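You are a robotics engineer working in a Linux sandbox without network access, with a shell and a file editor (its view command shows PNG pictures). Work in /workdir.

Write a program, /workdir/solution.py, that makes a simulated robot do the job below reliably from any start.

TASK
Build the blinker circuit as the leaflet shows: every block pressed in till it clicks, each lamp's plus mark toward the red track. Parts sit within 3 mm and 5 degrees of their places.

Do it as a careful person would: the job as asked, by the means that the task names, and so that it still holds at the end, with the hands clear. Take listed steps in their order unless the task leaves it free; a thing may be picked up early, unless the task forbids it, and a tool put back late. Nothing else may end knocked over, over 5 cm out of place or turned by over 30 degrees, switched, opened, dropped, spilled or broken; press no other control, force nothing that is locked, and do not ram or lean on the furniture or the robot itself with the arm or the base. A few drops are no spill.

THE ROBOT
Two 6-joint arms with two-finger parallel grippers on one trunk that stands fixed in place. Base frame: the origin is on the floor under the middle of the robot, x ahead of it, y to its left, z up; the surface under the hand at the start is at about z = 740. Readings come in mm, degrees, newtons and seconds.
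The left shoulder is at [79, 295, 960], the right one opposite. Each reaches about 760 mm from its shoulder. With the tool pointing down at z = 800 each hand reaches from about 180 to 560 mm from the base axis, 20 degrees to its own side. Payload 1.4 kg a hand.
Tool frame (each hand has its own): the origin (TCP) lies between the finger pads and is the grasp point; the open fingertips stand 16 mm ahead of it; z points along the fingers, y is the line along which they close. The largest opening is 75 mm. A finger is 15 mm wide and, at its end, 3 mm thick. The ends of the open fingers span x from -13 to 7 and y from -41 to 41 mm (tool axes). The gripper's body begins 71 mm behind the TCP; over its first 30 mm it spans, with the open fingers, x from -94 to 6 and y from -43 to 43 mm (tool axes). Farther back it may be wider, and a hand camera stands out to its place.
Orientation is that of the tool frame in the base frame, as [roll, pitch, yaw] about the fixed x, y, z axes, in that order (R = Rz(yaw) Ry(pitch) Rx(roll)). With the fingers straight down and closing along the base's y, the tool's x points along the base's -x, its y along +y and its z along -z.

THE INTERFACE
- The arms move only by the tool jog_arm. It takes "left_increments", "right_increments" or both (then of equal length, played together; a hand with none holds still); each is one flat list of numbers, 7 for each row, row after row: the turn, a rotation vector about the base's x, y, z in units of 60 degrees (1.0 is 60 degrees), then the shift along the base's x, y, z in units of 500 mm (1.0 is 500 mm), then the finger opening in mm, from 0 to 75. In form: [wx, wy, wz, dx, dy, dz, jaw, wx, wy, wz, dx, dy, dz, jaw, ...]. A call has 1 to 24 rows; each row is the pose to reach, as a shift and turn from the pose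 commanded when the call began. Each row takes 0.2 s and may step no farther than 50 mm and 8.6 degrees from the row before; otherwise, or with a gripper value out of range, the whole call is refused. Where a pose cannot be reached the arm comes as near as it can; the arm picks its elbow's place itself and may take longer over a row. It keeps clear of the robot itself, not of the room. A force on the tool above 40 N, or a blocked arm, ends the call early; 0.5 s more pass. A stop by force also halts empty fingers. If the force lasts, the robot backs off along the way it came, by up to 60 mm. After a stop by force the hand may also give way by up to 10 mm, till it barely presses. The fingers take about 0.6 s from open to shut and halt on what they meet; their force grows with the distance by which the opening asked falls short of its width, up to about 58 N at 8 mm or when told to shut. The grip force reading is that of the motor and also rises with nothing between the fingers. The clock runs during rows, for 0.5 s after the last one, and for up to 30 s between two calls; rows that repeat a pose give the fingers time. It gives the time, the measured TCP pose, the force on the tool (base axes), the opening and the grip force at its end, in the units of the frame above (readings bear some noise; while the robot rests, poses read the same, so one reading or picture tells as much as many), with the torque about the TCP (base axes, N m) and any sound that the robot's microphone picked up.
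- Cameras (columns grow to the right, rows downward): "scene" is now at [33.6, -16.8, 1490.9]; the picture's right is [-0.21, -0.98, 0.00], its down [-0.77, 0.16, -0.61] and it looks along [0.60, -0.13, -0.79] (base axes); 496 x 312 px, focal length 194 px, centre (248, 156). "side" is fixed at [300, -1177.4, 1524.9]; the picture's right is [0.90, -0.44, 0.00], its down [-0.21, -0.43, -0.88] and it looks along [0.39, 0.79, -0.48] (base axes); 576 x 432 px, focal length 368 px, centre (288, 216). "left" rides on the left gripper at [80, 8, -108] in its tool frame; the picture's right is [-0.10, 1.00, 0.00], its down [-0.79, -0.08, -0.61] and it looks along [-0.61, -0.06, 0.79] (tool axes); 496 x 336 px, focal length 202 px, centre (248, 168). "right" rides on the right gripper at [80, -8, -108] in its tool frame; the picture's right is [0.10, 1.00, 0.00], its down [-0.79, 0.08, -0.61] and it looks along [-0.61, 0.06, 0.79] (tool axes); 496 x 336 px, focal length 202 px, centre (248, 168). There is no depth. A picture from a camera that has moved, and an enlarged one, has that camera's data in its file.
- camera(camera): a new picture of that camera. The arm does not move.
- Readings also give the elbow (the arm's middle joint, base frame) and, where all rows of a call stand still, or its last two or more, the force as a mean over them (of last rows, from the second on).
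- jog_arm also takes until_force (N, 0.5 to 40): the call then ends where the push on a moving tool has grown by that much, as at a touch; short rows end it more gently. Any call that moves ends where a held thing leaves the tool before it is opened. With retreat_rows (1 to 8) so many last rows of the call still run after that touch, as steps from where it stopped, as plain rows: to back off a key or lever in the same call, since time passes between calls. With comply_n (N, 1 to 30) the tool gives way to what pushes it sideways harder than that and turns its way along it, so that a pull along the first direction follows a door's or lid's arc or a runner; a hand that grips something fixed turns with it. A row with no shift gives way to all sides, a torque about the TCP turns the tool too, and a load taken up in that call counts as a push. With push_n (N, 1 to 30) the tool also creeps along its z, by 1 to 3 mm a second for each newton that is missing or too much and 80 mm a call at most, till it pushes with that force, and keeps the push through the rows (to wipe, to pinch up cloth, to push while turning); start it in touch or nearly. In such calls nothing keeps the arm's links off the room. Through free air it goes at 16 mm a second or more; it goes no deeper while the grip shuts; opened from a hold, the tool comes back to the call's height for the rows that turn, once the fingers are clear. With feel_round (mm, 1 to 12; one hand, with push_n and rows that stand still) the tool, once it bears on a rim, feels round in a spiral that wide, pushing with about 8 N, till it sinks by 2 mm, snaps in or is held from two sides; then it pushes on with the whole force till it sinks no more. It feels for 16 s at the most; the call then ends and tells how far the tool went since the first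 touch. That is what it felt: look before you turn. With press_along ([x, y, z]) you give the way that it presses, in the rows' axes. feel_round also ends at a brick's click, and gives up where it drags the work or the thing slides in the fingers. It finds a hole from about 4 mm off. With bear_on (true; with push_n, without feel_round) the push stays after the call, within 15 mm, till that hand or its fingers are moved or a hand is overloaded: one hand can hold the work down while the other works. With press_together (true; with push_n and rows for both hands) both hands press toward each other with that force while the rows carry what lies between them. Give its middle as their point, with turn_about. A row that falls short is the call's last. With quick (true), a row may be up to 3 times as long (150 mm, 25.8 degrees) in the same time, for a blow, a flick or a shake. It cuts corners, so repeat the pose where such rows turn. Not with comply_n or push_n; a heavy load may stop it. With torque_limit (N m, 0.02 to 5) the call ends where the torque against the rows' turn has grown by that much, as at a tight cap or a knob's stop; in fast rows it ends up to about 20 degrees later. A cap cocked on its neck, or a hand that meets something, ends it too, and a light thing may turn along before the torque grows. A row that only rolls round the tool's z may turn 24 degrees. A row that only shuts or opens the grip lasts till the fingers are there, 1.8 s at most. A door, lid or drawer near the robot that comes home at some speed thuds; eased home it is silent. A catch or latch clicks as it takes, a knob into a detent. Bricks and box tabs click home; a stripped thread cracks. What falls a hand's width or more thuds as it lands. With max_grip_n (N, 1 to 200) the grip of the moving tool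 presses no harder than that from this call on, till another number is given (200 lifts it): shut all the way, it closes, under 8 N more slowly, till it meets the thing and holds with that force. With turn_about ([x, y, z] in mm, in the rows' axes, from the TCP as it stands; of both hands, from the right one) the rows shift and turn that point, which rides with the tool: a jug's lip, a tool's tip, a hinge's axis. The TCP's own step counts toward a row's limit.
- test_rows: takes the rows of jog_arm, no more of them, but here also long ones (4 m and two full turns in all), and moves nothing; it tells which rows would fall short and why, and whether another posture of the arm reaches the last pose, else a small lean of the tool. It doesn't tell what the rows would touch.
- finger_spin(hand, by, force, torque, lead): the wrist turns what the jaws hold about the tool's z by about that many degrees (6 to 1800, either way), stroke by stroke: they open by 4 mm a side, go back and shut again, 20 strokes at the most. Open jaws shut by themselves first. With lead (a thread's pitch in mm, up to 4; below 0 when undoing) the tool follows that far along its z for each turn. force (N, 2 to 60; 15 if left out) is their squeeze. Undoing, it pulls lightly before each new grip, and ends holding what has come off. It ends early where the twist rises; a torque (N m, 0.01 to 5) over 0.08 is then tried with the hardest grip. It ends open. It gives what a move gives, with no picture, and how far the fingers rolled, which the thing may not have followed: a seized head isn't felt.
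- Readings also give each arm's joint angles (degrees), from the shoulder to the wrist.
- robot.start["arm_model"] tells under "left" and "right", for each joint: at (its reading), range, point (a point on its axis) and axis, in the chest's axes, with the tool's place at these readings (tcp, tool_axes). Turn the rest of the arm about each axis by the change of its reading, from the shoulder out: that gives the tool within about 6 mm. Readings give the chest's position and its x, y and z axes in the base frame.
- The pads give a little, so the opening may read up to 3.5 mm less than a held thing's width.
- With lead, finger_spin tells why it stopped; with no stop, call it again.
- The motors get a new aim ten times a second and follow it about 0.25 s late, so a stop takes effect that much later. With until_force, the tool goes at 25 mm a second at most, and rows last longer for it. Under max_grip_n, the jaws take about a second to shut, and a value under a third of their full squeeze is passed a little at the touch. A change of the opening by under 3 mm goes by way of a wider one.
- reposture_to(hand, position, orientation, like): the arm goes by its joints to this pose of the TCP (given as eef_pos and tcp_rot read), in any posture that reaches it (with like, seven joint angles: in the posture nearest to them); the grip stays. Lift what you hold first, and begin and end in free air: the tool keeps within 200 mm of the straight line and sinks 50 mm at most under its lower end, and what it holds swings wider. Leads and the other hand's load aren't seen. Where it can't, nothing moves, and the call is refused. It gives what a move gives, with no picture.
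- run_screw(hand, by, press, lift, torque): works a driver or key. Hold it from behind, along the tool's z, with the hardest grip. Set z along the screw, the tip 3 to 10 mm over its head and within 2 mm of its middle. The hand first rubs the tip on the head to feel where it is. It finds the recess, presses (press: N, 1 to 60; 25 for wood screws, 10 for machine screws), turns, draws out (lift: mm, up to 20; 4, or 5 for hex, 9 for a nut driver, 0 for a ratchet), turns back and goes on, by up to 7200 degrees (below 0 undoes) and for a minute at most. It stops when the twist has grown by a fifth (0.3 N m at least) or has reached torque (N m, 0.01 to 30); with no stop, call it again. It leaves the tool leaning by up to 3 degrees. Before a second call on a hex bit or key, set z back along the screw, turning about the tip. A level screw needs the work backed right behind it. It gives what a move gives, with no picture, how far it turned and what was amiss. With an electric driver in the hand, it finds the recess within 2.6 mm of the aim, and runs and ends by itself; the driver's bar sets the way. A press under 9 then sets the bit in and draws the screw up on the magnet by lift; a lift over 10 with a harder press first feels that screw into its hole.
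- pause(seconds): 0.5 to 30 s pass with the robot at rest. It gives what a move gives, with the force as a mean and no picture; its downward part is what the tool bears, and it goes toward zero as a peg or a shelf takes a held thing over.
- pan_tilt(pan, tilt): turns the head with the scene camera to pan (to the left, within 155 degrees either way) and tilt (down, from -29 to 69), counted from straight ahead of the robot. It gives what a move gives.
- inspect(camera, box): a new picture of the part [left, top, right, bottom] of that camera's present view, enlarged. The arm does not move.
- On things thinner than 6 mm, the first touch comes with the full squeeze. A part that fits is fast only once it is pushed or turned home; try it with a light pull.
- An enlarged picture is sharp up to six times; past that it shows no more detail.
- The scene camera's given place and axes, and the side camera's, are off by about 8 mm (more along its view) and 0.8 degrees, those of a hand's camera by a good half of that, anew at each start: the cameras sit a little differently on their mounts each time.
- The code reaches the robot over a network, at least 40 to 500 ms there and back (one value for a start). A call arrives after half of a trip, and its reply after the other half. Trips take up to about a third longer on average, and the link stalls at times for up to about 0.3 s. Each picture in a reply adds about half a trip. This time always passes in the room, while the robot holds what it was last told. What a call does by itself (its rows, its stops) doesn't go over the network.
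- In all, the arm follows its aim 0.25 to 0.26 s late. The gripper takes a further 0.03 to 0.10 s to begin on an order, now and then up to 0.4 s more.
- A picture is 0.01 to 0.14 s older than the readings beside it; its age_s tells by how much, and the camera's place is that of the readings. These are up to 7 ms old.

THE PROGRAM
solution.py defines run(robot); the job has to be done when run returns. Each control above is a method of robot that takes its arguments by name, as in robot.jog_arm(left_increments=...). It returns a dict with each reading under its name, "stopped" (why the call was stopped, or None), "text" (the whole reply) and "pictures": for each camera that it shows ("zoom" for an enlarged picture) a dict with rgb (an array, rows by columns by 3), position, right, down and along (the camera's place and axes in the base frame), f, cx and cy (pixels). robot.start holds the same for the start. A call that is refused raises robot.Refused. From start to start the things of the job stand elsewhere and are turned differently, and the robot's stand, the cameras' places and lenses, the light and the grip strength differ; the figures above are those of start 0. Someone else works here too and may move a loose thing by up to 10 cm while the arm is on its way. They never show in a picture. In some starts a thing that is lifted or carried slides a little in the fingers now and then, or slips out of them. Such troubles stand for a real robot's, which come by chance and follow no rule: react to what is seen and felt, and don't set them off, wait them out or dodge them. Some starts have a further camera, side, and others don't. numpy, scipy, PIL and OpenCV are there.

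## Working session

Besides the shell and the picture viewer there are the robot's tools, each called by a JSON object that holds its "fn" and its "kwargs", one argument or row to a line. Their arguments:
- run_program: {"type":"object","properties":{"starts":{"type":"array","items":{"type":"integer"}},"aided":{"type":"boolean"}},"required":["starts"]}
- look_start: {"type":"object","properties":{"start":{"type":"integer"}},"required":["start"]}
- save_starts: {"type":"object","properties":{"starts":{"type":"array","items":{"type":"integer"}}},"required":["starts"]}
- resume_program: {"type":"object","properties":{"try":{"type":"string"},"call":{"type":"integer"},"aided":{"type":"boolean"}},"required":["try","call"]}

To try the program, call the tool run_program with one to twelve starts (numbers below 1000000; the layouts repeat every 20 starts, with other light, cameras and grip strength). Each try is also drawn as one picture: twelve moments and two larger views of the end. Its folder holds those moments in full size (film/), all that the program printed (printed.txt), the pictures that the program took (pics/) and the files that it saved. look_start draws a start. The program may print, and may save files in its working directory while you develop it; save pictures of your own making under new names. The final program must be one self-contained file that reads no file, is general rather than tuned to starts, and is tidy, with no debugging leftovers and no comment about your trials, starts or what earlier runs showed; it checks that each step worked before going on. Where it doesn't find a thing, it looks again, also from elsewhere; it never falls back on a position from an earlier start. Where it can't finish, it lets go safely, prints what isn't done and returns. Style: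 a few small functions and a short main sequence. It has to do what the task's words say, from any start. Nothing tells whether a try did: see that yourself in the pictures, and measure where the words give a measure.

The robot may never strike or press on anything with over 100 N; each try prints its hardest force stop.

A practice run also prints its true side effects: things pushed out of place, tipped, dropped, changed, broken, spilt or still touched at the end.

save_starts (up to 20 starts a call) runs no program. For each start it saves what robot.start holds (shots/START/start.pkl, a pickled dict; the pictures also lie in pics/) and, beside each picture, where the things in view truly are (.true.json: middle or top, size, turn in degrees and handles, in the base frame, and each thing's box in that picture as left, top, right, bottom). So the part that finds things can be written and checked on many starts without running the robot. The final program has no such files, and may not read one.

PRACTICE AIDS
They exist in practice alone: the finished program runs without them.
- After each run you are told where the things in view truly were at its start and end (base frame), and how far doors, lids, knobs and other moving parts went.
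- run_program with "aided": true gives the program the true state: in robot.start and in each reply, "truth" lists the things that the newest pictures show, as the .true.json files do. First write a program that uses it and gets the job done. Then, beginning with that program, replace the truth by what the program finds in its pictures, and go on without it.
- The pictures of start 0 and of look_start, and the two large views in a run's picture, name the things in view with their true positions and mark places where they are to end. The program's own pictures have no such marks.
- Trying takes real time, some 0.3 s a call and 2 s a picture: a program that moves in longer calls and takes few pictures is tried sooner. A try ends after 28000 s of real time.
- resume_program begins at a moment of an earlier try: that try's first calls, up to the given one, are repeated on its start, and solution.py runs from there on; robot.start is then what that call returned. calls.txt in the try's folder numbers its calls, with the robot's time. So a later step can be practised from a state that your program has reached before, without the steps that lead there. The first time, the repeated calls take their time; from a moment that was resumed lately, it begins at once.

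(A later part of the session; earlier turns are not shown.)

View /workdir/pics/m.png

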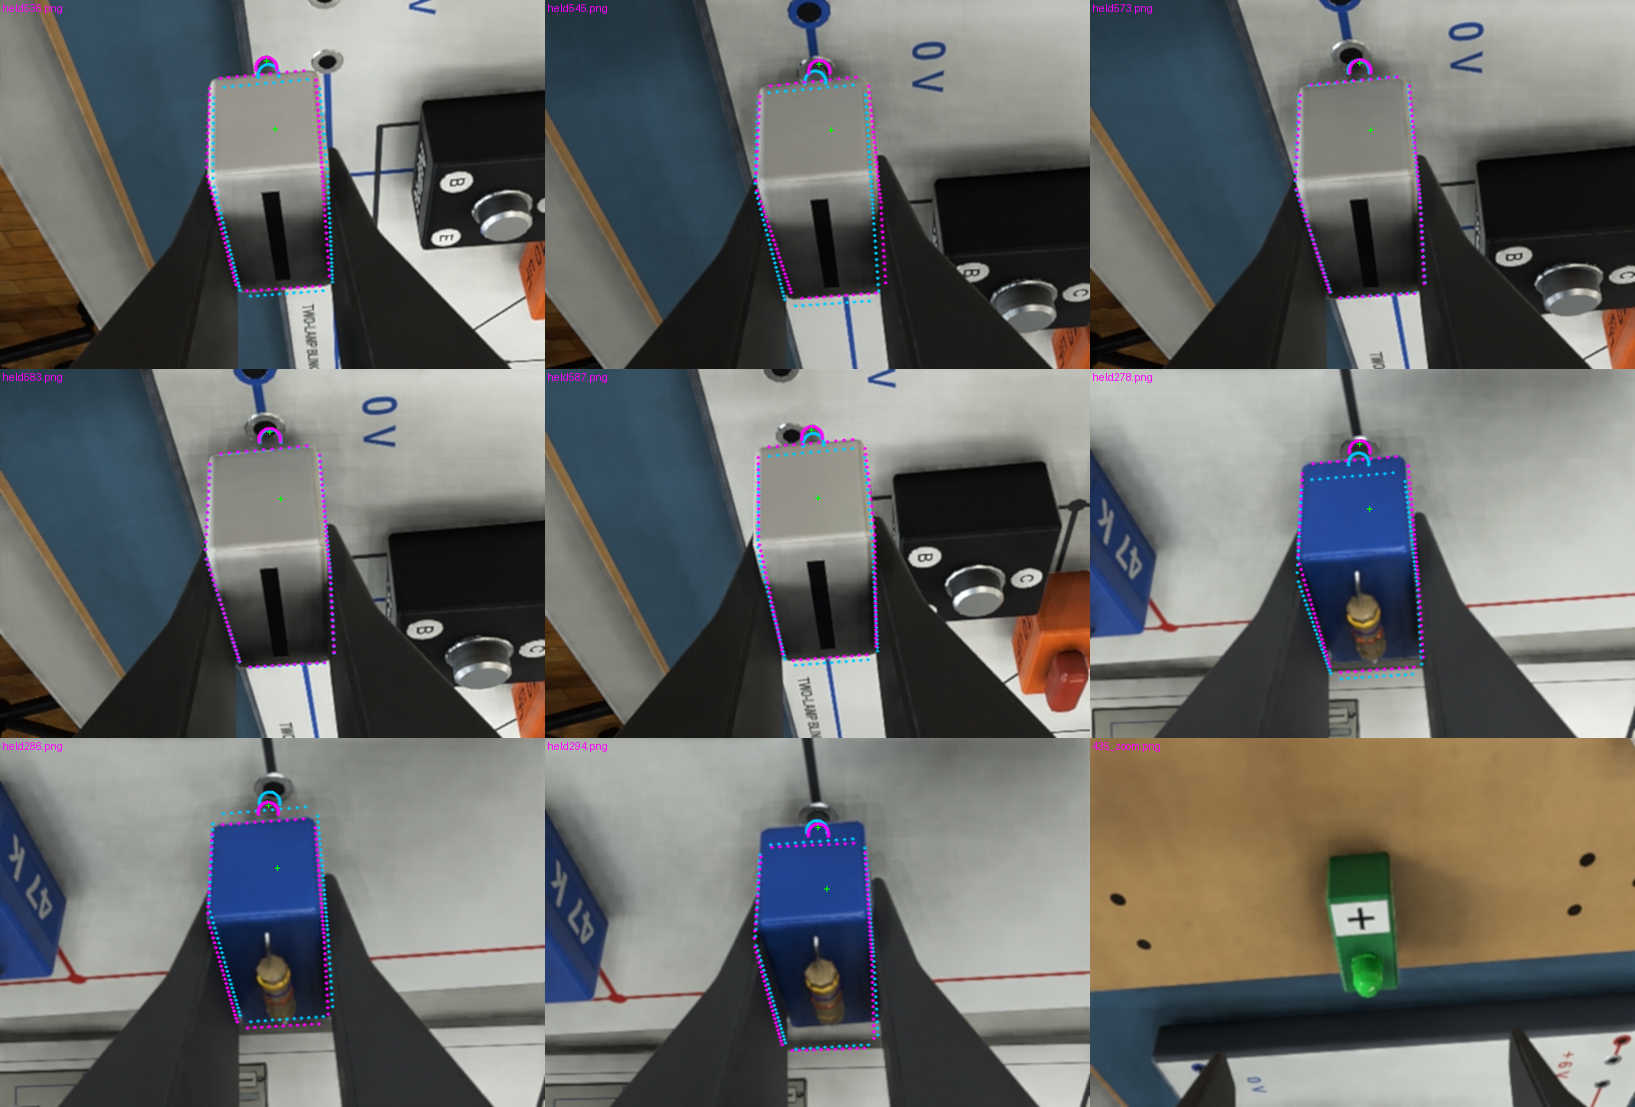

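```bash
cd /workdir; ls; ls runs | tail -20; wc -l dev/main.py; sed -n 1,420p dev/main.py
```

```text
dev
mont.py
pics
runs
shots
solution.py
start0
007_start13
008_start8
009_start8
010_start8
011_start8
012_start8
013_start8
014_start8
015_start8
016_start8
017_start13
017_start8
018_start8
019_start21
019_start22
020_start8
021_start23
021_start24
022_start23
022_start25
867 dev/main.py
"""Builds the two-lamp blinker: finds the panel and the blocks with the hand cameras and presses each block home.

Lengths are in mm and angles in degrees. Poses are 4 x 4 matrices in the panel's frame: its origin is in the middle
of the panel's face, x points toward the red track and z up. A block's frame has its origin in the middle of the
body's underside, and x along the body toward the plus mark or the collector.
"""
from contextlib import suppress
from dataclasses import dataclass
from itertools import product

import cv2
import numpy as np
from numpy.linalg import inv, norm
from scipy import ndimage
from scipy.spatial.transform import Rotation

# The leaflet's steps: the kind of block, its place on the panel and its turn.
LEAFLET = [("transistor", -50, 95, 0), ("transistor", -50, -135, 0), ("capacitor", -20, -88, 90),
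           ("capacitor", -20, 48, 90), ("yellow resistor", 8, 95, 0), ("yellow resistor", 8, -135, 0),
           ("blue resistor", 40, -50, 0), ("blue resistor", 40, 10, 0), ("green lamp", 58, -135, 0),
           ("red lamp", 58, 95, 0), ("key", 92, 138, 90), ("link", -92, 138, 90)]
RELAY = (-92, 138)  # sockets that both hands reach and that stay free till the last step

# The panel's drawing.
SOCKETS = [(x, y + s) for y in (95, -135) for x, s in
           ((67.5, 0), (48.5, 0), (17.5, 0), (-1.5, 0), (-40.5, 0), (-59.5, 9.5), (-59.5, -9.5))]
SOCKETS += [(x, y) for x in (49.5, 30.5) for y in (10, -50)] + [(-20, y) for y in (57.5, 38.5, -78.5, -97.5)]
SOCKETS += [(x, y) for x in (92, -92) for y in (128.5, 147.5, 161.5)]
TRACKS = [[(92, 128.5), (92, -135), (67.5, -135)], [(92, 95), (67.5, 95)], [(92, 10), (49.5, 10)],
          [(92, -50), (49.5, -50)], [(-92, 128.5), (-92, -144.5), (-59.5, -144.5)], [(-92, 85.5), (-59.5, 85.5)],
          [(92, 147.5), (92, 161.5)], [(-92, 147.5), (-92, 161.5)], [(-20, 95), (-20, 57.5)],
          [(-20, -135), (-20, -97.5)], [(-20, 38.5), (-20, 10), (30.5, 10)], [(-20, -78.5), (-20, -50), (30.5, -50)],
          [(-20, 10), (-59.5, -50), (-59.5, -125.5)], [(-20, -50), (-78.8, 39.8), (-78.8, 104.5), (-59.5, 104.5)]]
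TRACKS += [[(a, y), (b, y)] for y in (95, -135) for a, b in ((48.5, 17.5), (-1.5, -40.5))]

# Lowest and highest hue, saturation and brightness, where the panel's white is 1.
COLOURS = {"black": ((-30, 0, 0), (330, 0.3, 0.33)), "grey": ((-30, 0, 0.17), (330, 0.3, 0.74)),
           "white": ((-30, 0, 0.58), (330, 0.2, 9)), "dark": ((-30, 0, 0), (330, 1, 0.65)),
           "red": ((-15, 0.5, 0.2), (11, 1, 9)),
           "orange": ((11, 0.63, 0.3), (28, 1, 9)), "yellow": ((37, 0.6, 0.3), (58, 1, 9)),
           "green": ((100, 0.35, 0.15), (160, 1, 9)), "blue": ((215, 0.5, 0.15), (245, 1, 9))}


@dataclass
class Kind:
    """A kind of block: its colour and width, whether it may be turned end for end, and the marks on its top."""
    colour: str
    width: float = 18.6
    polar: bool = False
    marks: tuple = ()
    pins: tuple = ((9.5, 0), (-9.5, 0))


PLUS = ((12, 6, "white"), (12, -6, "white"))
KINDS = {"transistor": Kind("black", 37.6, True, ((14, 0, "white"), (-12.5, 12, "white"), (-12.5, -12, "white")),
                            ((9.5, 0), (-9.5, 9.5), (-9.5, -9.5))),
         "capacitor": Kind("orange"), "yellow resistor": Kind("yellow"), "blue resistor": Kind("blue"),
         "green lamp": Kind("green", polar=True, marks=PLUS), "red lamp": Kind("red", polar=True, marks=PLUS),
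         "key": Kind("grey", marks=((0, 0, "red"),)), "link": Kind("white", marks=((0, 0, "dark"),))}
LENGTH, HEIGHT, ROUND, PIN = 37.6, 22.0, 1.2, 13.0
TRAY = -8.0   # height of the trays' tops
LOOKOUTS = [(-35, 268), (20, 240), (-80, 300), (0, 340), (-70, 220)]  # places over a tray to look from
CLEAR = 62.0  # height at which a carried block passes over all others
UP = np.array([0.0, 0.0, 1.0])
SHOULDER = np.eye(6)[1]


class Trouble(Exception):
    """A step didn't work."""


@dataclass(eq=False)
class Block:
    kind: Kind
    pose: np.ndarray


# Geometry

def turn(degrees):
    return cv2.Rodrigues(np.radians(np.asarray(degrees, float)))[0]


def unit(vector):
    return vector / norm(vector)


def frame(place=(0, 0, 0), axes=np.eye(3)):
    pose = np.eye(4)
    pose[:3, :3], pose[:3, 3] = axes, place
    return pose


def upright(x, y, z, yaw):
    return frame((x, y, z), turn([0, 0, yaw]))


def hand_pose(place, yaw, lean):
    """The fingers point down, leaning forward toward the heading yaw."""
    return upright(*place, yaw) @ frame(axes=turn([0, 180 - lean, 0]))


def nudged(pose, step):
    """The pose shifted by step[:3] and turned about its origin by step[3:]."""
    return frame(pose[:3, 3] + step[:3], turn(step[3:]) @ pose[:3, :3])


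def step_between(a, b):
    return np.r_[b[:3, 3] - a[:3, 3], Rotation.from_matrix(b[:3, :3] @ a[:3, :3].T).as_rotvec(degrees=True)]


def raised(pose, height):
    return frame(UP * height) @ pose


def carry(pose, points):
    return np.asarray(points) @ pose[:3, :3].T + pose[:3, 3]


def on_face(points):
    points = np.asarray(points, float)
    return np.concatenate([points, np.zeros(points.shape[:-1] + (1,))], -1)


def grid(xs, ys):
    return on_face(np.stack(np.meshgrid(xs, ys), -1))


def slopes(function, x, size=0.01):
    base = function(x)
    return np.array([(function(x + e * size) - base) / size for e in np.eye(len(x))]).T


def spread_of(*deviations, axes=np.eye(3)):
    """The covariance of a pose whose shifts and turns deviate by so much along the given axes."""
    both = np.kron(np.eye(2), axes)
    return both @ np.diag(np.square(deviations)) @ both.T


def fit_pose(misses, pose, expected, spread, scale):
    """Robust fit of a pose to misses, held to an expected pose. Gives the pose and its covariance."""
    prior = inv(spread)
    for _ in range(5):
        miss, slope = misses(pose), slopes(lambda step: misses(nudged(pose, step)), np.zeros(6))
        weighted = slope.T / (scale ** 2 + miss ** 2)
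        covariance = inv(weighted @ slope + prior)
        pose = nudged(pose, covariance @ (prior @ step_between(pose, expected) - weighted @ miss))
    return pose, covariance


# Pictures

class View:
    """A picture with its lens, the pose of its camera, and the colour that white has in it."""

    def __init__(self, picture):
        self.rgb, self.white = picture["rgb"].astype(np.float32), np.full(3, 210.0)
        self.tone = np.sqrt(self.rgb)
        self.f, self.centre = picture["f"], np.array([picture["cx"], picture["cy"]]) - 0.5
        axes = Rotation.from_matrix(np.c_[picture["right"], picture["down"], picture["along"]]).as_matrix()
        self.pose = self.read_pose = frame(picture["position"], axes)

    def pixels(self, points, pose=None):
        pose = self.pose if pose is None else pose
        local = (points - pose[:3, 3]) @ pose[:3, :3]
        return local[..., :2] / np.maximum(local[..., 2:], 1) * self.f + self.centre

    def at_height(self, pixels, height):
        rays = np.c_[(pixels - self.centre) / self.f, np.ones(len(pixels))] @ self.pose[:3, :3].T
        return self.pose[:3, 3] + rays * (height - self.pose[2, 3]) / np.minimum(rays[:, 2:], -1e-3)

    def masks(self):
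        hsv = cv2.cvtColor(np.float32(cv2.GaussianBlur(self.rgb, (0, 0), 0.7) / self.white), cv2.COLOR_RGB2HSV)
        hsv[..., 0] = (hsv[..., 0] + 30) % 360 - 30
        hsv[hsv[..., 2] < 0.17, 1] = 0
        return {name: np.float32(((hsv >= low) & (hsv <= high)).all(2)) for name, (low, high) in COLOURS.items()}


def sample(image, pixels):
    places = pixels.reshape(pixels.shape[0], -1, 2).astype(np.float32)
    values = cv2.remap(image, places, None, cv2.INTER_LINEAR, borderValue=(np.nan,) * 4)
    return values.reshape(pixels.shape[:-1] + image.shape[2:])


def pixel_normals(view, points, ways, pose=None):
    """The picture's directions across lines that run through the points along the ways."""
    normals = (view.pixels(points + ways, pose) - view.pixels(points, pose))[:, ::-1] * [-1, 1]
    return normals / (norm(normals, axis=1, keepdims=True) + 1e-9)


# Seeing the panel

def track_points():
    points, ways = [], []
    for track in TRACKS:
        for a, b in zip(np.array(track, float), np.array(track[1:], float)):
            for s in np.arange(7, norm(b - a) - 6, 4):
                ways.append((b - a) / norm(b - a))
                points.append(a + s * ways[-1])
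    return on_face(points), on_face(ways)


TRACK_POINTS, TRACK_WAYS = track_points()


def search_panel(view, tilts, yaws, reach):
    """Tries camera tilts and turns, and slides the panel's drawing over the picture. Gives the best camera pose."""
    grey, size = view.rgb.min(2), int(max(7, view.f / 18)) | 1
    paper = cv2.morphologyEx(cv2.GaussianBlur(grey, (0, 0), 0.7), cv2.MORPH_CLOSE, np.ones((size, size)))
    ink = np.clip((paper - grey) / (paper + 10), 0, 1) * np.clip((paper / np.percentile(paper, 95) - 0.5) * 5, 0, 1)
    drawing = np.zeros((170, 113), np.float32)
    cv2.polylines(drawing, [np.int32((np.array(t) / 2 + [56, 85]) * 16) for t in TRACKS], False, 1, 1, 8, 4)
    for x, y in SOCKETS:
        cv2.circle(drawing, (int((x / 2 + 56) * 16), int((y / 2 + 85) * 16)), 24, 1, -1, 8, 4)
    drawing = cv2.GaussianBlur(drawing, (0, 0), 1.5)
    drawing -= drawing.mean()
    n = reach // 2
    plane, best = grid(np.arange(-56 - n, 57 + n), np.arange(-85 - n, 85 + n)) * 2, (-np.inf, None)
    for a, b, yaw in product(tilts, tilts, yaws):
        trial = frame(view.pose[:3, 3], turn([0, 0, yaw]) @ turn([a, b, 0]) @ view.pose[:3, :3])
        flat = cv2.GaussianBlur(np.nan_to_num(sample(ink, view.pixels(plane, trial))), (0, 0), 1.2)
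        _, score, _, at = cv2.minMaxLoc(cv2.matchTemplate(np.minimum(flat, 0.15), drawing, cv2.TM_CCORR))
        if score > best[0]:
            trial[:2, 3] -= (np.array(at) - n) * 2
            best = (score, trial)
    return best[1]


def match_tracks(view, pose, reach):
    """Where the printed tracks lie near their expected places: points, their pixels, and the normals there."""
    across, offsets = np.cross(UP, TRACK_WAYS), np.arange(-reach - 4, reach + 4.01, 0.25)
    lines, grey = TRACK_POINTS[:, None] + offsets[:, None] * across[:, None], view.rgb.min(2)
    profile = np.mean([sample(grey, view.pixels(lines + k * TRACK_WAYS[:, None], pose)) for k in (-1, 0, 1)], 0)
    smooth = ndimage.gaussian_filter1d(profile, 2.8, axis=1)
    sides = np.array([np.roll(smooth, 12, 1), np.roll(smooth, -12, 1)])
    paper = sides.min(0)
    depth = np.nan_to_num((paper - smooth) / (sides.max(0) + 1)) * (paper > 0.8 * sides.max(0))
    depth *= (np.abs(offsets) <= reach) * (1 - 0.3 * (offsets / reach) ** 2)
    rows, best = np.arange(len(lines)), depth.argmax(1)
    weight = np.nan_to_num(0.85 * paper[rows, best, None] - profile).clip(0)
    weight *= np.abs(offsets - offsets[best, None]) < 2.6
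    found = TRACK_POINTS + across * ((weight @ offsets) / (weight.sum(1) + 1e-6))[:, None]
    normals = pixel_normals(view, TRACK_POINTS, TRACK_WAYS, pose)
    scale = np.abs(((view.pixels(TRACK_POINTS + across, pose) - view.pixels(TRACK_POINTS, pose)) * normals).sum(1))
    good = (depth[rows, best] > 0.12) & (weight.sum(1) > 0) & (scale > 0.4)
    return TRACK_POINTS[good], view.pixels(found[good], pose), normals[good]


def match_sockets(view, pose, reach):
    """The same for the sockets' dark middles; each one counts twice, along the picture's two axes."""
    offsets = np.arange(-reach - 6, reach + 6.01, 0.5)
    around, bright, points, pixels = grid(offsets, offsets), view.rgb.max(2), [], []
    for socket in on_face(SOCKETS):
        where = view.pixels(socket + around, pose)
        patch = sample(bright, where)
        if np.isnan(patch).mean() > 0.4 or norm(where[0, 0] - where[[0, 1], [1, 0]], axis=1).min() < 0.3:
            continue
        patch = np.nan_to_num(patch)
        smooth = cv2.GaussianBlur(patch, (0, 0), 2) + 1e3 * (norm(around, axis=2) > reach)
        dark, middle = smooth.min(), around.reshape(-1, 3)[smooth.argmin()]
        ring = patch[np.abs(norm(around - middle, axis=2) - 5.25) < 0.75]
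        if dark >= 0.5 * np.median(ring) or np.percentile(ring, 25) < 0.7 * np.median(ring):
            continue
        for _ in range(3):
            weight = (0.7 * dark + 0.3 * np.median(ring) - patch).clip(1e-6) * (norm(around - middle, axis=2) < 2.6)
            middle = np.tensordot(weight, around) / weight.sum()
        points += [socket] * 2
        pixels += [view.pixels(socket + middle, pose)] * 2
    return np.reshape(points, (-1, 3)), np.reshape(pixels, (-1, 2)), np.tile(np.eye(2), (len(points) // 2, 1))


def fit_panel(view, expected, spread, guess=None):
    """The camera's pose over the panel, its covariance, and the marks of the drawing that agree with it."""
    pose = expected if guess is None else guess
    for reach in (7, 4, 2):
        matches = zip(match_tracks(view, pose, reach), match_sockets(view, pose, reach))
        points, pixels, normals = map(np.concatenate, matches)

        def misses(camera):
            return ((view.pixels(points, camera) - pixels) * normals).sum(1)
        pose, covariance = fit_pose(misses, pose, expected, spread, reach / 4)
    return pose, covariance, points[np.abs(misses(pose)) < 0.5]


# Seeing the blocks

def body_outline(kind, eye):
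    """Points on a block's outline as seen from the eye (in the block's frame), each with its edge's way and normal."""
    half = np.array([LENGTH, kind.width, HEIGHT]) / 2 - ROUND
    for along, sign_a, sign_b in product(range(3), (-1, 1), (-1, 1)):
        way, a, b = np.roll(np.eye(3), -along, 0) * [[1], [sign_a], [sign_b]]
        edge = UP * HEIGHT / 2 + (a + b) * half
        normal = unit(np.cross(way, eye - edge))
        normal *= np.sign(normal @ (a + b))
        if min(normal @ a, normal @ b) >= 0:
            for s in np.linspace(0.8 - half[along], half[along] - 0.8, int(half[along] * 1.4)):
                yield edge + way * s + normal * ROUND, way, normal


def pin_outline(kind, eye):
    """The same for the round tips of the pins, as far as the body doesn't hide them."""
    for tip in on_face(kind.pins) + UP * (2 - PIN):
        ray = eye - tip
        side = unit(np.cross(UP, ray))
        for angle in range(-10, 191, 10):
            normal = turn(unit(ray) * -angle) @ side
            point = tip + 2 * normal
            if np.any(np.abs(point - ray * point[2] / ray[2])[:2] > np.array([LENGTH, kind.width]) / 2):
                yield point, unit(np.cross(normal, ray)), normal


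def match_outline(view, pose, points, ways, outward, reach):
    """For the points of an outline: the pixels of the nearest edges, the normals there and the edges' strengths."""
    offsets = np.arange(-reach - 1.5, reach + 1.51, 0.1)
    lines = points[:, None] + offsets[:, None] * outward[:, None]
    profile = np.mean([sample(view.tone, view.pixels(carry(pose, lines + k * ways[:, None])))
                       for k in (-0.5, 0, 0.5)], 0)
    blur = max(2.5, 8 * norm(pose[:3, 3] - view.pose[:3, 3]) / view.f)
    change = np.nan_to_num(norm(ndimage.gaussian_filter1d(profile, blur, axis=1, order=1), axis=2)) * blur
    nearness = (np.abs(offsets) <= reach) * (1 - 0.4 * (offsets / reach) ** 2)
    best = (change * nearness).argmax(1).clip(1, len(offsets) - 2)
    low, peak, high = (change[np.arange(len(points)), best + k] for k in (-1, 0, 1))
    shift = offsets[best] + 0.05 * np.clip((high - low) / np.maximum(2 * peak - low - high, 1e-6), -1, 1)
    pixels = view.pixels(carry(pose, points + outward * shift[:, None]))
    normals = pixel_normals(view, carry(pose, points), ways @ pose[:3, :3].T)
    return pixels, normals, np.clip(peak / 0.7 - 0.15, 0, 1) * (peak > low) * (peak > high)


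def fit_block(view, kind, expected, spread, tool=None, with_pins=False):
    """A block's pose from its outline, and the share of it that the picture bears out. A tool's fingers hide a part."""
    pose, scale = expected, view.f / norm(expected[:3, 3] - view.pose[:3, 3])
    for reach in (4, 2, 1, 0.7):
        eye = carry(inv(pose), view.pose[:3, 3])
        edges = np.array([*body_outline(kind, eye), *(pin_outline(kind, eye) if with_pins else ())])
        if tool is not None:
            x, y, _ = carry(inv(tool) @ pose, edges[:, 0]).T
            edges = edges[(x > 8) | (np.abs(y) < grip_width(kind, inv(tool) @ pose) / 2 - 2.5)]
        points, ways, outward = np.swapaxes(edges, 0, 1)
        pixels, normals, strength = match_outline(view, pose, points, ways, outward, reach)

        def misses(block):
            return ((view.pixels(carry(block, points)) - pixels) * normals).sum(1) / scale * (strength > 0)
        pose = fit_pose(misses, pose, expected, spread, reach / 6)[0]
    agrees, body = strength / (1 + (misses(pose) * scale ** 0.5 / 0.8) ** 4), points[:, 2] > -2
    share = np.average(agrees, weights=body * norm(np.cross(ways, unit(eye)), axis=1) + 1e-9)
    return pose, 0.65 * share + 0.35 * agrees[~body].sum() / max(15, (~body).sum()) if with_pins else share


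def fit_slid_block(view, kind, tool, held):
    """The pose of a block that may have slid or swung in the fingers since it was held so."""
    def merit(fit):
        return fit[1] - norm(step_between(held, inv(tool) @ fit[0]) * [1, 3, 1, 2, 0.4, 2]) / 80
    guesses = [tool @ nudged(held, np.array([x, 0, z, 0, pitch, 0]))
               for x, z, pitch in product((-5, 0, 5), (-4, 0, 4, 8), (-16, -8, 0, 8, 16))]
    spread = spread_of(2, 1, 2, 1, 5, 1, axes=tool[:3, :3])
    return max((fit_block(view, kind, guess, spread, tool, with_pins=True) for guess in guesses), key=merit)[0]


def marks_seen(view, masks, kind, pose):
    """How much of its least visible mark shows on the top of a block in this pose."""
    spots = grid([-2.5, 0, 2.5], [-2.5, 0, 2.5])
    return min((np.nan_to_num(sample(masks[colour], view.pixels(carry(pose, spots + [x, y, HEIGHT])))).mean()
                for x, y, colour in kind.marks), default=1)


def footprints(view, mask, floor):
    """For each patch of the mask, the rectangle on which a block of that outline would stand."""
    mask = cv2.morphologyEx(np.uint8(mask), cv2.MORPH_OPEN, np.ones((3, 3)))
    for contour in cv2.findContours(mask, cv2.RETR_LIST, cv2.CHAIN_APPROX_SIMPLE)[0]:
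        hull = cv2.convexHull(contour)
        if -cv2.contourArea(contour, oriented=True) > max(40, 0.4 * cv2.contourArea(hull)):
            low, high = (np.float32(view.at_height(hull[:, 0], floor + h)[:, :2]) for h in (0, HEIGHT))
            area, corners = cv2.intersectConvexConvex(low, high)
            if 250 < area < 2200:
                yield cv2.minAreaRect(corners)


def find_blocks(view, kind, floor):
    """The poses of the blocks of a kind that stand upright at the floor's height."""
    masks, poses = view.masks(), []
    for (x, y), sides, angle in footprints(view, masks[kind.colour], floor):
        options = [upright(x, y, floor, angle + 90 * k) @ frame((max(0, 18 - sides[k % 2] / 2), 0, 0)) for k in range(4)
                   if abs(sides[1 - k % 2] - kind.width) < 7 and -7 < LENGTH - sides[k % 2] < (18 if kind.polar else 8)]
        best = max(options, key=lambda pose: marks_seen(view, masks, kind, pose), default=None)
        if best is not None and marks_seen(view, masks, kind, best) > 0.12:
            poses.append(best)
    return poses


# The arms

class Arm:
    """One arm. It learns from pictures of the panel where its hand truly is, and moves in the panel's frame."""
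    FRICTION = np.array([0.36, 1.05, 0.65, 0.7, 0.75, 0.55])  # by how much each joint trails its command
    PLAY = np.array([0.2, 0.06, 0.02, 0.04, 0.07, 0.05])      # by how much each link trails its motor
    STIFFNESS = np.array([80, 80, 80, 10, 10, 10])            # N m for a radian
    # Spread of the unknowns: joint offsets, sag, the arm's base, the camera's mount, a rest that varies with place.
    SPREAD = np.r_[1.5, 1.5, 1.5, 3, 3, 2, 1, 1, 1, 30, 30, 10, 1, 1, 5, 1, 1, 1, 0.5, 0.5, 0.5,
                   0.5, 0.5, 0.5, 0.12, 0.12, 0.12]

    def __init__(self, robot, side):
        self.robot, self.side, self.sign = robot, side, 1 if side == "left" else -1
        start, model = robot.start, robot.start["arm_model"][side]
        chest = frame(start["chest position"], np.array(start["chest axes"]).T)
        self.joints = [i for i, axis in enumerate(model["axis"]) if np.any(axis)]
        self.zero, self.limits, pivots, axes = (np.array(model[key])[self.joints]
                                                for key in ("at", "range", "point", "axis"))
        self.pivots, self.axes = carry(chest, pivots), axes @ chest[:3, :3].T / norm(axes, axis=1, keepdims=True)
        self.home = self.read_pose(start)
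        self.lens = View(start["pictures"][side])
        self.mount = self.read_mount = inv(self.home) @ self.lens.read_pose
        self.q, self.aim, self.jaw, self.white, self.heard = self.zero, self.zero, 75, self.lens.white, ""
        self.base, self.unknowns, self.covariance = frame(), np.zeros(len(self.SPREAD)), np.diag(self.SPREAD ** 2)
        self.take_reading(start)

    def read_pose(self, reply):
        axes = Rotation.from_euler("xyz", reply[self.side + "_tcp_rot"], degrees=True).as_matrix()
        return frame(reply[self.side + "_eef_pos"], axes)

    def chain(self, q):
```

```bash
cd /workdir; sed -n 420,900p dev/main.py
```

```text
    def chain(self, q):
        """The tool's pose in the robot's frame by the arm's drawing, and how it changes with each joint."""
        pose, axes, pivots = np.eye(4), [], []
        for axis, pivot, angle in zip(self.axes, self.pivots, q - self.zero):
            axes.append(pose[:3, :3] @ axis)
            pivots.append(carry(pose, pivot))
            spin = turn(axis * angle)
            pose = pose @ frame(pivot - spin @ pivot, spin)
        pose = pose @ self.home
        return pose, np.vstack([np.radians(np.cross(axes, pose[:3, 3] - pivots)).T, np.transpose(axes)])

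    def drawn(self, q):
        return self.chain(q)[0]

    def tool(self, q=None, unknowns=None):
        """The tool's true pose, at present or at given joint readings."""
        x = self.unknowns if unknowns is None else unknowns
        q = (self.q if q is None else q) - self.PLAY * np.tanh((self.aim - self.q) / 0.4)
        pose, slope = self.chain(q)
        lever = np.degrees(slope[2]) + np.cross(slope[3:].T, pose[:3, :3] @ [-44, 0, -120])[:, 2]
        pose = self.drawn(q + x[:6] + np.r_[0, x[6:9], 0, 0] * lever / 400)
        pose = nudged(frame(self.pivots[0]), x[9:15]) @ frame(-self.pivots[0]) @ pose
        return self.base @ pose @ nudged(frame(), x[15:21] + x[21:])

    def solve(self, goal, drawn=False):
        """Joint readings that bring the tool to the goal, and by how much they miss it."""
        pose_at, axes = (self.drawn, np.eye(6)) if drawn else (self.tool, np.kron(np.eye(2), self.base[:3, :3]))
        weights, found = np.array([1, 1, 1, 4, 4, 4]), []
        for roll in (self.q[5], 80, -80):
            q = np.r_[self.q[:5], roll]
            for _ in range(30):
                miss = step_between(pose_at(q), goal) * weights
                if np.abs(miss).max() < 0.02:
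                    return q, 0
                slope = axes @ self.chain(q)[1] * weights[:, None]
                step = np.linalg.solve(slope.T @ slope + 0.05 * np.eye(6), slope.T @ miss)
                q = np.clip(q + step * min(1, 15 / np.abs(step).max()), *(self.limits + [2, -2]).T)
            found.append((q, np.abs(miss).max()))
        return min(found, key=lambda pair: pair[1])

    def effort(self, *goals):
        """How far the wrist has to turn for these poses; infinite where the arm doesn't reach one with ease."""
        rolls = [0]
        for q, miss in map(self.solve, goals):
            if miss > 0.1 or q[2] < 45 or np.abs(q - self.limits.T).min() < 4:
                return np.inf
            rolls.append(q[5])
        return np.abs(rolls).sum() + np.abs(np.diff(rolls[1:])).sum() / 2

    def take_reading(self, reply):
        self.reply, self.gap, before = reply, reply[self.side + "_finger_gap"], self.q
        self.heard += str(reply.get("heard", ""))
        self.q = np.array(reply[self.side + "_joint angles"])[self.joints]
        self.q = self.solve(self.read_pose(reply), drawn=True)[0]
        keep = np.r_[np.ones(21), np.full(6, 0.95 * np.exp(-norm(self.q - before) / 25))]
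        self.unknowns = self.unknowns * keep
        self.covariance = self.covariance * np.outer(keep, keep) + np.diag((1 - keep ** 2) * self.SPREAD ** 2)

    def path(self, a, b, pace):
        """Poses between two sets of joints: the tool goes straight, and turns as the joints would turn it."""
        start, end = self.drawn(a)[:3, 3], self.drawn(b)[:3, 3]
        turning = max(norm(self.chain(q)[1][3:] @ (b - a)) for q in np.linspace(a, b, 4))
        count = int(np.ceil(max(norm(end - start) / 40, turning / 8, 1e-3) / pace))
        return [frame(start + t * (end - start), self.drawn(a + t * (b - a))[:3, :3])
                for t in np.arange(1, count + 1) / count]

    def jog(self, *aims, jaw=None, pace=1.0, hold=0):
        """Commands the joints through the aims, and keeps the last one for so many more rows."""
        self.jaw, poses = self.jaw if jaw is None else jaw, [self.drawn(self.aim)]
        for a, b in zip((self.aim, *aims), aims):
            poses += self.path(a, b, pace)
        poses += poses[-1:] * hold
        for first in range(1, len(poses), 24):
            steps = np.array([step_between(poses[first - 1], pose) for pose in poses[first:first + 24]])
            rows = np.c_[steps[:, 3:] / 60, steps[:, :3] / 500, np.full(len(steps), self.jaw)]
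            reply = self.robot.jog_arm(**{self.side + "_increments": rows.ravel().tolist()})
            self.take_reading(reply)
            if reply["stopped"] or "out of reach" in reply["text"]:
                self.anchor()
                raise Trouble(f"the {self.side} arm was stopped: {reply['stopped'] or 'out of reach'}")
        self.aim = aims[-1]

    def anchor(self):
        """Makes the command known again after a call that ended early."""
        self.aim, pose = self.q, self.drawn(self.q)
        angles = Rotation.from_matrix(pose[:3, :3]).as_euler("xyz", degrees=True)
        with suppress(self.robot.Refused):
            self.take_reading(self.robot.reposture_to(hand=self.side, position=pose[:3, 3].tolist(),
                                                      orientation=angles.tolist(),
                                                      like=self.reply[self.side + "_joint angles"]))

    def aim_for(self, goal, push=0.0, coming_from=None):
        """The command that takes the tool to the goal against the joints' friction, and pushes down by so many N."""
        q = self.solve(goal)[0]
        way = np.clip((q - (self.q if coming_from is None else coming_from)) / 0.15, -1, 1)
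        return q + self.FRICTION * way - np.degrees(np.degrees(self.chain(q)[1][2]) * push / 1000 / self.STIFFNESS)

    def move(self, *goals, **options):
        aims = []
        for goal in goals:
            aims.append(self.aim_for(goal, coming_from=aims[-1] if aims else None))
        self.jog(*aims, **options)

    def settle(self, change):
        """Turns some joints by a small change. They are shaken as they go, which takes their friction away."""
        shakes = [self.q + change + (change != 0) * size * (-1) ** k for k, size in enumerate(np.linspace(2.2, 1, 12))]
        self.jog(*shakes, self.q + change, hold=1)

    def picture(self, zoom=None, toward=None):
        """A picture of the hand's camera, enlarged around a point if asked."""
        if zoom:
            size = np.array(self.lens.rgb.shape[1::-1])
            middle = self.lens.pixels(toward, self.tool() @ self.mount)
            corner = np.clip(middle - size / zoom / 2, 0, size - size / zoom)
            reply = self.robot.inspect(camera=self.side, box=np.r_[corner, corner + size / zoom].astype(int).tolist())
        else:
            reply = self.robot.camera(camera=self.side)
        view = View(reply["pictures"]["zoom" if zoom else self.side])
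        self.q = self.solve(view.read_pose @ inv(self.read_mount), drawn=True)[0]
        view.pose, view.white = self.tool() @ self.mount, self.white
        return view

    def locate(self, view, tilts, yaws, reach):
        """Searches the view for the panel, and moves the panel's frame to where it lies."""
        pose, _, marks = fit_panel(view, search_panel(view, tilts, yaws, reach), spread_of(10, 10, 15, 3, 3, 3))
        if len(marks) < 60:
            return False
        shift = nudged(view.pose, step_between(view.pose, pose) * [1, 1, 0, 0, 0, 1]) @ inv(view.pose)
        self.base, view.pose = shift @ self.base, shift @ view.pose
        self.covariance[[9, 10, 14], [9, 10, 14]] += [16, 16, 0.25]
        return self.sight(view, pose)

    def sight(self, view, guess=None):
        """Corrects the arm's model by the panel as the view shows it. Tells whether it showed enough."""
        def shift(x):
            return step_between(view.pose, self.tool(None, x) @ self.mount)
        slope = slopes(shift, self.unknowns)
        pose, covariance, marks = fit_panel(view, view.pose, slope @ self.covariance @ slope.T, guess)
        if len(marks) < 25:
            return False
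        seen, before = step_between(view.pose, pose), self.unknowns
        for _ in range(3):
            slope = slopes(shift, self.unknowns)
            spread = slope @ self.covariance @ slope.T
            gain = self.covariance @ slope.T @ inv(spread)
            self.unknowns = before + gain @ (seen - shift(self.unknowns) + slope @ (self.unknowns - before))
        self.covariance = self.covariance - gain @ (spread - covariance) @ gain.T
        view.pose = pose
        paper = sample(view.rgb, view.pixels(marks[:, None] + grid([-6, 6], [-6, 6]).reshape(-1, 3)))
        self.white = view.white = np.nanpercentile(paper, 75, axis=(0, 1))
        return True

    def measure_mount(self, views):
        """Finds where the camera sits from the open fingertips, which alone stay dark in all the views."""
        view, grey = views[0], np.max([v.rgb.mean(2) for v in views], 0)
        tips, seen = np.array([(4.7, s * (self.gap / 2 + 2), 16) for s in (-1, 1)]), []
        for tip in tips:
            left, top = view.pixels(tip, self.mount).astype(int) - 45
            window = grey[top:top + 90, left:left + 90]
            parts = ndimage.label(ndimage.binary_opening(window < np.percentile(window, [2, 75]).mean()))[0]
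            rows, columns = np.nonzero(parts == np.bincount(parts[parts > 0], minlength=2).argmax())
            end = rows < rows.min() + view.f / 100
            seen.append((left + columns[end].mean(), top + rows[end].mean()))

        def misses(camera):
            return (view.pixels(tips, camera) - seen).ravel()
        mount = self.mount
        for scale in (20, 4, 1):
            mount = fit_pose(misses, mount, self.mount, spread_of(10, 10, 10, 0.01, 0.01, 0.01), scale)[0]
        if np.abs(misses(mount)).max() > 4 or norm(mount[:3, 3] - self.mount[:3, 3]) > 25:
            return False
        self.mount, self.covariance = mount, np.diag(self.SPREAD ** 2)
        return True

    def rest(self):
        """Takes the hand up and out to its own side."""
        here, away = self.drawn(self.q), hand_pose((300, self.sign * 330, 950), 0, 5)
        if norm(here[:3, 3] - away[:3, 3]) > 40:
            self.jog(*[self.solve(goal, drawn=True)[0] for goal in (raised(here, max(0, 900 - here[2, 3])), away)])


# The steps

def find_panel(arm):
    """Looks over the table in front of the robot till the panel shows."""
    arm.base = frame((-400, 0, -770))
    for (x, y), yaws in product(((-60, 110), (-90, 10), (-40, 260)), (range(-12, 13, 3), range(-45, 46, 3))):
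        arm.move(hand_pose((x, arm.sign * y, 190), 0, 0), jaw=75, hold=2)
        if arm.locate(arm.picture(), (-6, -3, 0, 3, 6), yaws, 240):
            return
    raise Trouble("the panel wasn't found")


def calibrate(arm):
    """Measures the fingertips against the white panel, and learns the arm's errors from a few postures."""
    views = []
    for x, y, yaw in ((-60, 70, 0), (-50, 90, -35), (-40, 40, -15), (-70, 50, 15), (-30, 80, -60)):
        arm.move(hand_pose((x, arm.sign * y, 100), arm.sign * yaw, 0), jaw=75, hold=2)
        views.append(arm.picture(2, carry(arm.tool(), UP * 16)))
        if len(views) >= 3 and arm.measure_mount(views):
            break
    else:
        raise Trouble(f"the {arm.side} fingertips weren't seen")
    for x, y, z, yaw, lean in ((-20, 70, 75, -80, 15), (-50, 60, 90, 0, 20), (-40, 180, 110, 0, 10)):
        arm.move(hand_pose((x, arm.sign * y, z), arm.sign * yaw, lean), hold=2)
        view = arm.picture()
        arm.sight(view, search_panel(view, (-2, 0, 2), (-2, 0, 2), 20))


def sight_panel(arm):
    """Takes a new bearing on the panel, and searches for it if it isn't where it was."""
    view = arm.picture()
    return arm.sight(view) or arm.locate(view, (0,), range(-40, 41, 2), 180)


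def survey(arm, place, blocks):
    """Looks from a place at the tray on the arm's side, and adds the blocks that stand there to those known."""
    arm.move(hand_pose((place[0], arm.sign * place[1], 130), 0, -5), jaw=75, hold=2)
    sight_panel(arm)
    view = arm.picture(1.7, np.array([place[0] + 25, arm.sign * place[1], TRAY]))
    for kind in KINDS.values():
        for pose in find_blocks(view, kind, TRAY):
            if abs(pose[1, 3]) > 180 and all(norm((pose - b.pose)[:3, 3]) > 15 for b in blocks if b.kind is kind):
                blocks.append(Block(kind, pose))


def gather(arms, blocks, kind, count):
    """The loose blocks of a kind. Where fewer than count are known, looks for them from several places."""
    for place, arm in product(LOOKOUTS, arms):
        if sum(block.kind is kind for block in blocks) >= count:
            break
        make_room(arms, arm)
        survey(arm, place, blocks)
    if not any(block.kind is kind for block in blocks):
        raise Trouble("the block wasn't found")
    return [block for block in blocks if block.kind is kind]


def make_room(arms, arm):
    for other in arms:
        if other is not arm:
            other.rest()


def grip_pose(quarter):
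    """The hand in a block's frame. Even quarters take the block by its long faces."""
    return upright(0, 0, 0, 90 * quarter) @ hand_pose((-5, 0, 21.5), 0, 20)


def grip_width(kind, grip):
    return kind.width if abs(grip[1, 1]) > 0.7 else LENGTH


def best_leg(arms, source, goals, quarters):
    """The effort, arm, grip and goal of the easiest way to take a block to one of the goals."""
    legs = [(arm.effort(source @ grip, goal @ grip), arm, grip, goal)
            for arm, grip, goal in product(arms, map(grip_pose, quarters), goals)]
    return min(legs, key=lambda leg: leg[0])


def plan(arms, blocks, target):
    """Chooses a block and its next leg: to the target, or else to the relay sockets for the other hand."""
    goals = [target] if blocks[0].kind.polar else [target, target @ upright(0, 0, 0, 180)]
    blocks = sorted(blocks, key=lambda block: norm(block.pose[:3, 3] - target[:3, 3]))
    effort, *leg = best_leg(arms, blocks[0].pose, goals, (0, 2))
    if effort < np.inf:
        return blocks[0], *leg, True
    relays = [upright(*RELAY, 0, yaw) for yaw in (90, -90)]
    relays = [relay for relay in relays if best_leg(arms, relay, goals, (0, 2))[0] < np.inf]
    for quarters in ((0, 2), (1, 3)) if relays else ():
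        effort, *leg = best_leg(arms, blocks[0].pose, relays, quarters)
        if effort < np.inf:
            return blocks[0], *leg, False
    raise Trouble("no hand reaches both the block and its place")


def look_again(arm, block):
    """Finds the block anew from where the hand is. Tells whether it still stands as thought."""
    view = arm.picture(2.5, carry(block.pose, UP * HEIGHT / 2))
    poses = find_blocks(view, block.kind, block.pose[2, 3])
    poses += [] if block.kind.polar else [pose @ upright(0, 0, 0, 180) for pose in poses]
    poses = [pose for pose in poses if norm(step_between(pose, block.pose)) < 12]
    pose, share = fit_block(view, block.kind, (poses + [block.pose])[0], spread_of(3, 3, 0.3, 0.2, 0.2, 3))
    block.pose = pose if share > 0.55 else (poses + [block.pose])[0]
    return share > 0.55 or bool(poses)


def pick(arm, block, grip):
    """Takes the block out of its holes. Gives its pose in the hand."""
    width, goal = grip_width(block.kind, grip), block.pose @ grip
    arm.move(raised(goal, 32), jaw=width + 18)
    arm.move(goal, pace=0.25)
    if norm(step_between(arm.tool(), goal)[:3]) > 1.5:
        arm.move(goal, pace=0.25)
    arm.jog(arm.q, jaw=0, hold=2)
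    if abs(arm.gap - width) > 4:
        raise Trouble("the fingers didn't get the block")
    held = inv(arm.tool()) @ block.pose
    held = nudged(held, step_between(held, inv(grip)) * [0, 1, 0, 1, 0, 1])
    arm.move(raised(goal, 20), pace=0.2)
    arm.move(raised(goal, CLEAR - block.pose[2, 3]))
    return held


def view_held(arm, kind, held):
    """A close picture of the block in the hand, and the tool's pose."""
    if abs(arm.gap - grip_width(kind, held)) > 4:
        raise Trouble("the block has left the fingers")
    sight_panel(arm)
    return arm.picture(3.4, carry(arm.tool() @ held, UP * 9)), arm.tool()


def see_carried(arm, kind, held, in_doubt):
    """The pose in the hand of a block that hangs in the air."""
    view, tool = view_held(arm, kind, held)
    pose, share = fit_block(view, kind, tool @ held, spread_of(2, 2, 0.8, 1, 1, 0.8), tool, with_pins=True)
    return inv(tool) @ (fit_slid_block(view, kind, tool, held) if in_doubt or share < 0.6 else pose)


def see_touching(arm, kind, held):
    """The pose in the hand of a block whose pins stand on the panel, which tells its height."""
    view, tool = view_held(arm, kind, held)
    height = carry(tool @ held, on_face(kind.pins) - UP * PIN)[:, 2].min()
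    return inv(tool) @ fit_block(view, kind, raised(tool @ held, -height), spread_of(3, 3, 0.15, 1, 1, 1), tool)[0]


def landing(arm, held, goal):
    """The joints at which the pins would land if the shoulder alone went down, and how far off that is."""
    q = arm.q
    for _ in range(2):
        q = q + SHOULDER * (PIN - 0.7 - (arm.tool(q) @ held)[2, 3]) / arm.chain(q)[1][2, 1]
    return q, step_between(arm.tool(q) @ held, goal)


def line_up(arm, held, goal):
    """Hovers the pins over their sockets so closely that the shoulder alone can lower them in."""
    q = arm.solve(raised(goal, PIN - 0.7) @ inv(held))[0]
    arm.move(arm.tool(q + SHOULDER * 6 / arm.chain(q)[1][2, 1]), pace=0.2, hold=1)
    sag = np.array([0, 0, 0, 0.1, 0, 0])
    for tries in range(12):
        if not sight_panel(arm):
            raise Trouble("the panel isn't in sight")
        q, miss = landing(arm, held, goal)
        slope = slopes(lambda q: step_between(goal, arm.tool(q) @ held), q)[np.ix_([0, 1, 2, 5], [1, 3, 4, 5])]
        change = np.r_[0, 0, 0, np.linalg.solve(slope, miss[[0, 1, 2, 5]] * [1, 1, 0, abs(miss[5]) > 0.8])[1:]]
        joints, wanted = np.abs(change) > [9, 9, 9, 0.06, 0.08, 0.6], arm.q + change
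        if norm(miss[:2]) + 0.1 * abs(miss[5]) < 0.45 + 0.03 * tries or not joints.any():
            break
        arm.settle(joints * (change - sag))
        sag += 0.4 * joints * (arm.q - wanted)
    return landing(arm, held, goal)[0]


def enter(arm, held, goal):
    """Lowers the pins into their sockets. Tells whether they went in."""
    shoulder = line_up(arm, held, goal)[1] + arm.FRICTION[1] + 0.25
    swing = np.linspace(arm.q + SHOULDER * arm.FRICTION * 0.7, arm.q + SHOULDER * (shoulder - arm.q[1]), 6)
    deeper = np.linspace(swing[-1], arm.aim_for(raised(goal, 5) @ inv(held)), 5)
    arm.jog(*swing, *deeper[1:], hold=1)
    return (arm.tool() @ held)[2, 3] < PIN - 4


def press(arm, held, goal, till_click):
    """Presses the block down, lightly or till it clicks. Tells whether it has got there."""
    start = arm.q
    for push in (5, 10, 15, 20) if till_click else (2,):
        if "snap" not in arm.heard:
            arm.jog(arm.aim_for(goal @ inv(held), push, start), pace=0.1, hold=1)
    return "snap" in arm.heard or not till_click and (arm.tool() @ held)[2, 3] < 3


def insert(arm, block, picked, goal, till_click):
    """Carries the block to the goal and sets it into the sockets, looking anew after each miss."""
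    arm.move(raised(goal, CLEAR) @ inv(picked))
    for tries in range(18):
        if tries % 3 == 0:
            arm.move(goal @ frame((0, 9 * (-1) ** tries, 38)) @ inv(picked), hold=2)
            held = see_carried(arm, block.kind, picked, in_doubt=tries > 0)
        arm.heard = ""
        if not enter(arm, held, goal):
            held = see_touching(arm, block.kind, held)
        elif press(arm, held, goal, till_click):
            block.pose = goal
            return
        arm.move(raised(goal, 30) @ inv(held), pace=0.25)
    raise Trouble("the block didn't go into its sockets")


def let_go(arm):
    arm.jog(arm.q, hold=1)
    arm.jog(arm.aim, jaw=min(75, arm.gap + 14), hold=1)
    arm.move(raised(arm.tool(), 25), pace=0.3)
    arm.move(raised(arm.tool(), CLEAR - 25))


def transfer(arm, block, grip, goal, till_click):
    """Takes the block to the goal. If that fails, it is set down where it came from."""
    try:
        insert(arm, block, pick(arm, block, grip), goal, till_click)
    except Trouble:
        if arm.jaw == 0 and arm.gap > 10:
            home = block.pose @ grip
            arm.move(raised(arm.tool(), max(0, home[2, 3] + CLEAR - arm.tool()[2, 3])), raised(home, CLEAR))
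            arm.move(raised(home, 18), home, pace=0.15)
        raise
    finally:
        let_go(arm)


def install(arms, blocks, name, target, count):
    """Gets one of the count blocks of this name that are left to click in at the target. Tells whether it did."""
    for _ in range(7):
        try:
            block, arm, grip, goal, last = plan(arms, gather(arms, blocks, KINDS[name], count), target)
            make_room(arms, arm)
            arm.move(raised(block.pose @ grip, CLEAR), jaw=75, hold=2)
            arm.sight(arm.picture())
            if not look_again(arm, block):
                blocks.remove(block)
                raise Trouble("the block isn't where it was")
            transfer(arm, block, grip, goal, last)
            if last:
                blocks.remove(block)
                return True
        except Trouble as trouble:
            print(f"{name}: {trouble}")
    return False


def run(robot):
    arms, blocks, steps = [Arm(robot, side) for side in ("left", "right")], [], list(LEAFLET)
    try:
        for arm in arms:
            make_room(arms, arm)
            find_panel(arm)
            calibrate(arm)
            survey(arm, LOOKOUTS[0], blocks)
        while steps:
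            name, x, y, yaw = steps[0]
            if not install(arms, blocks, name, upright(x, y, 0, yaw), sum(step[0] == name for step in steps)):
                break
            steps.pop(0)
    except (Trouble, robot.Refused) as trouble:
        print(trouble)
    for arm in arms:
        with suppress(Trouble, robot.Refused):
            arm.rest()
    print("Not done: " + ", ".join(step[0] for step in steps) if steps else "All blocks have clicked in.")
```

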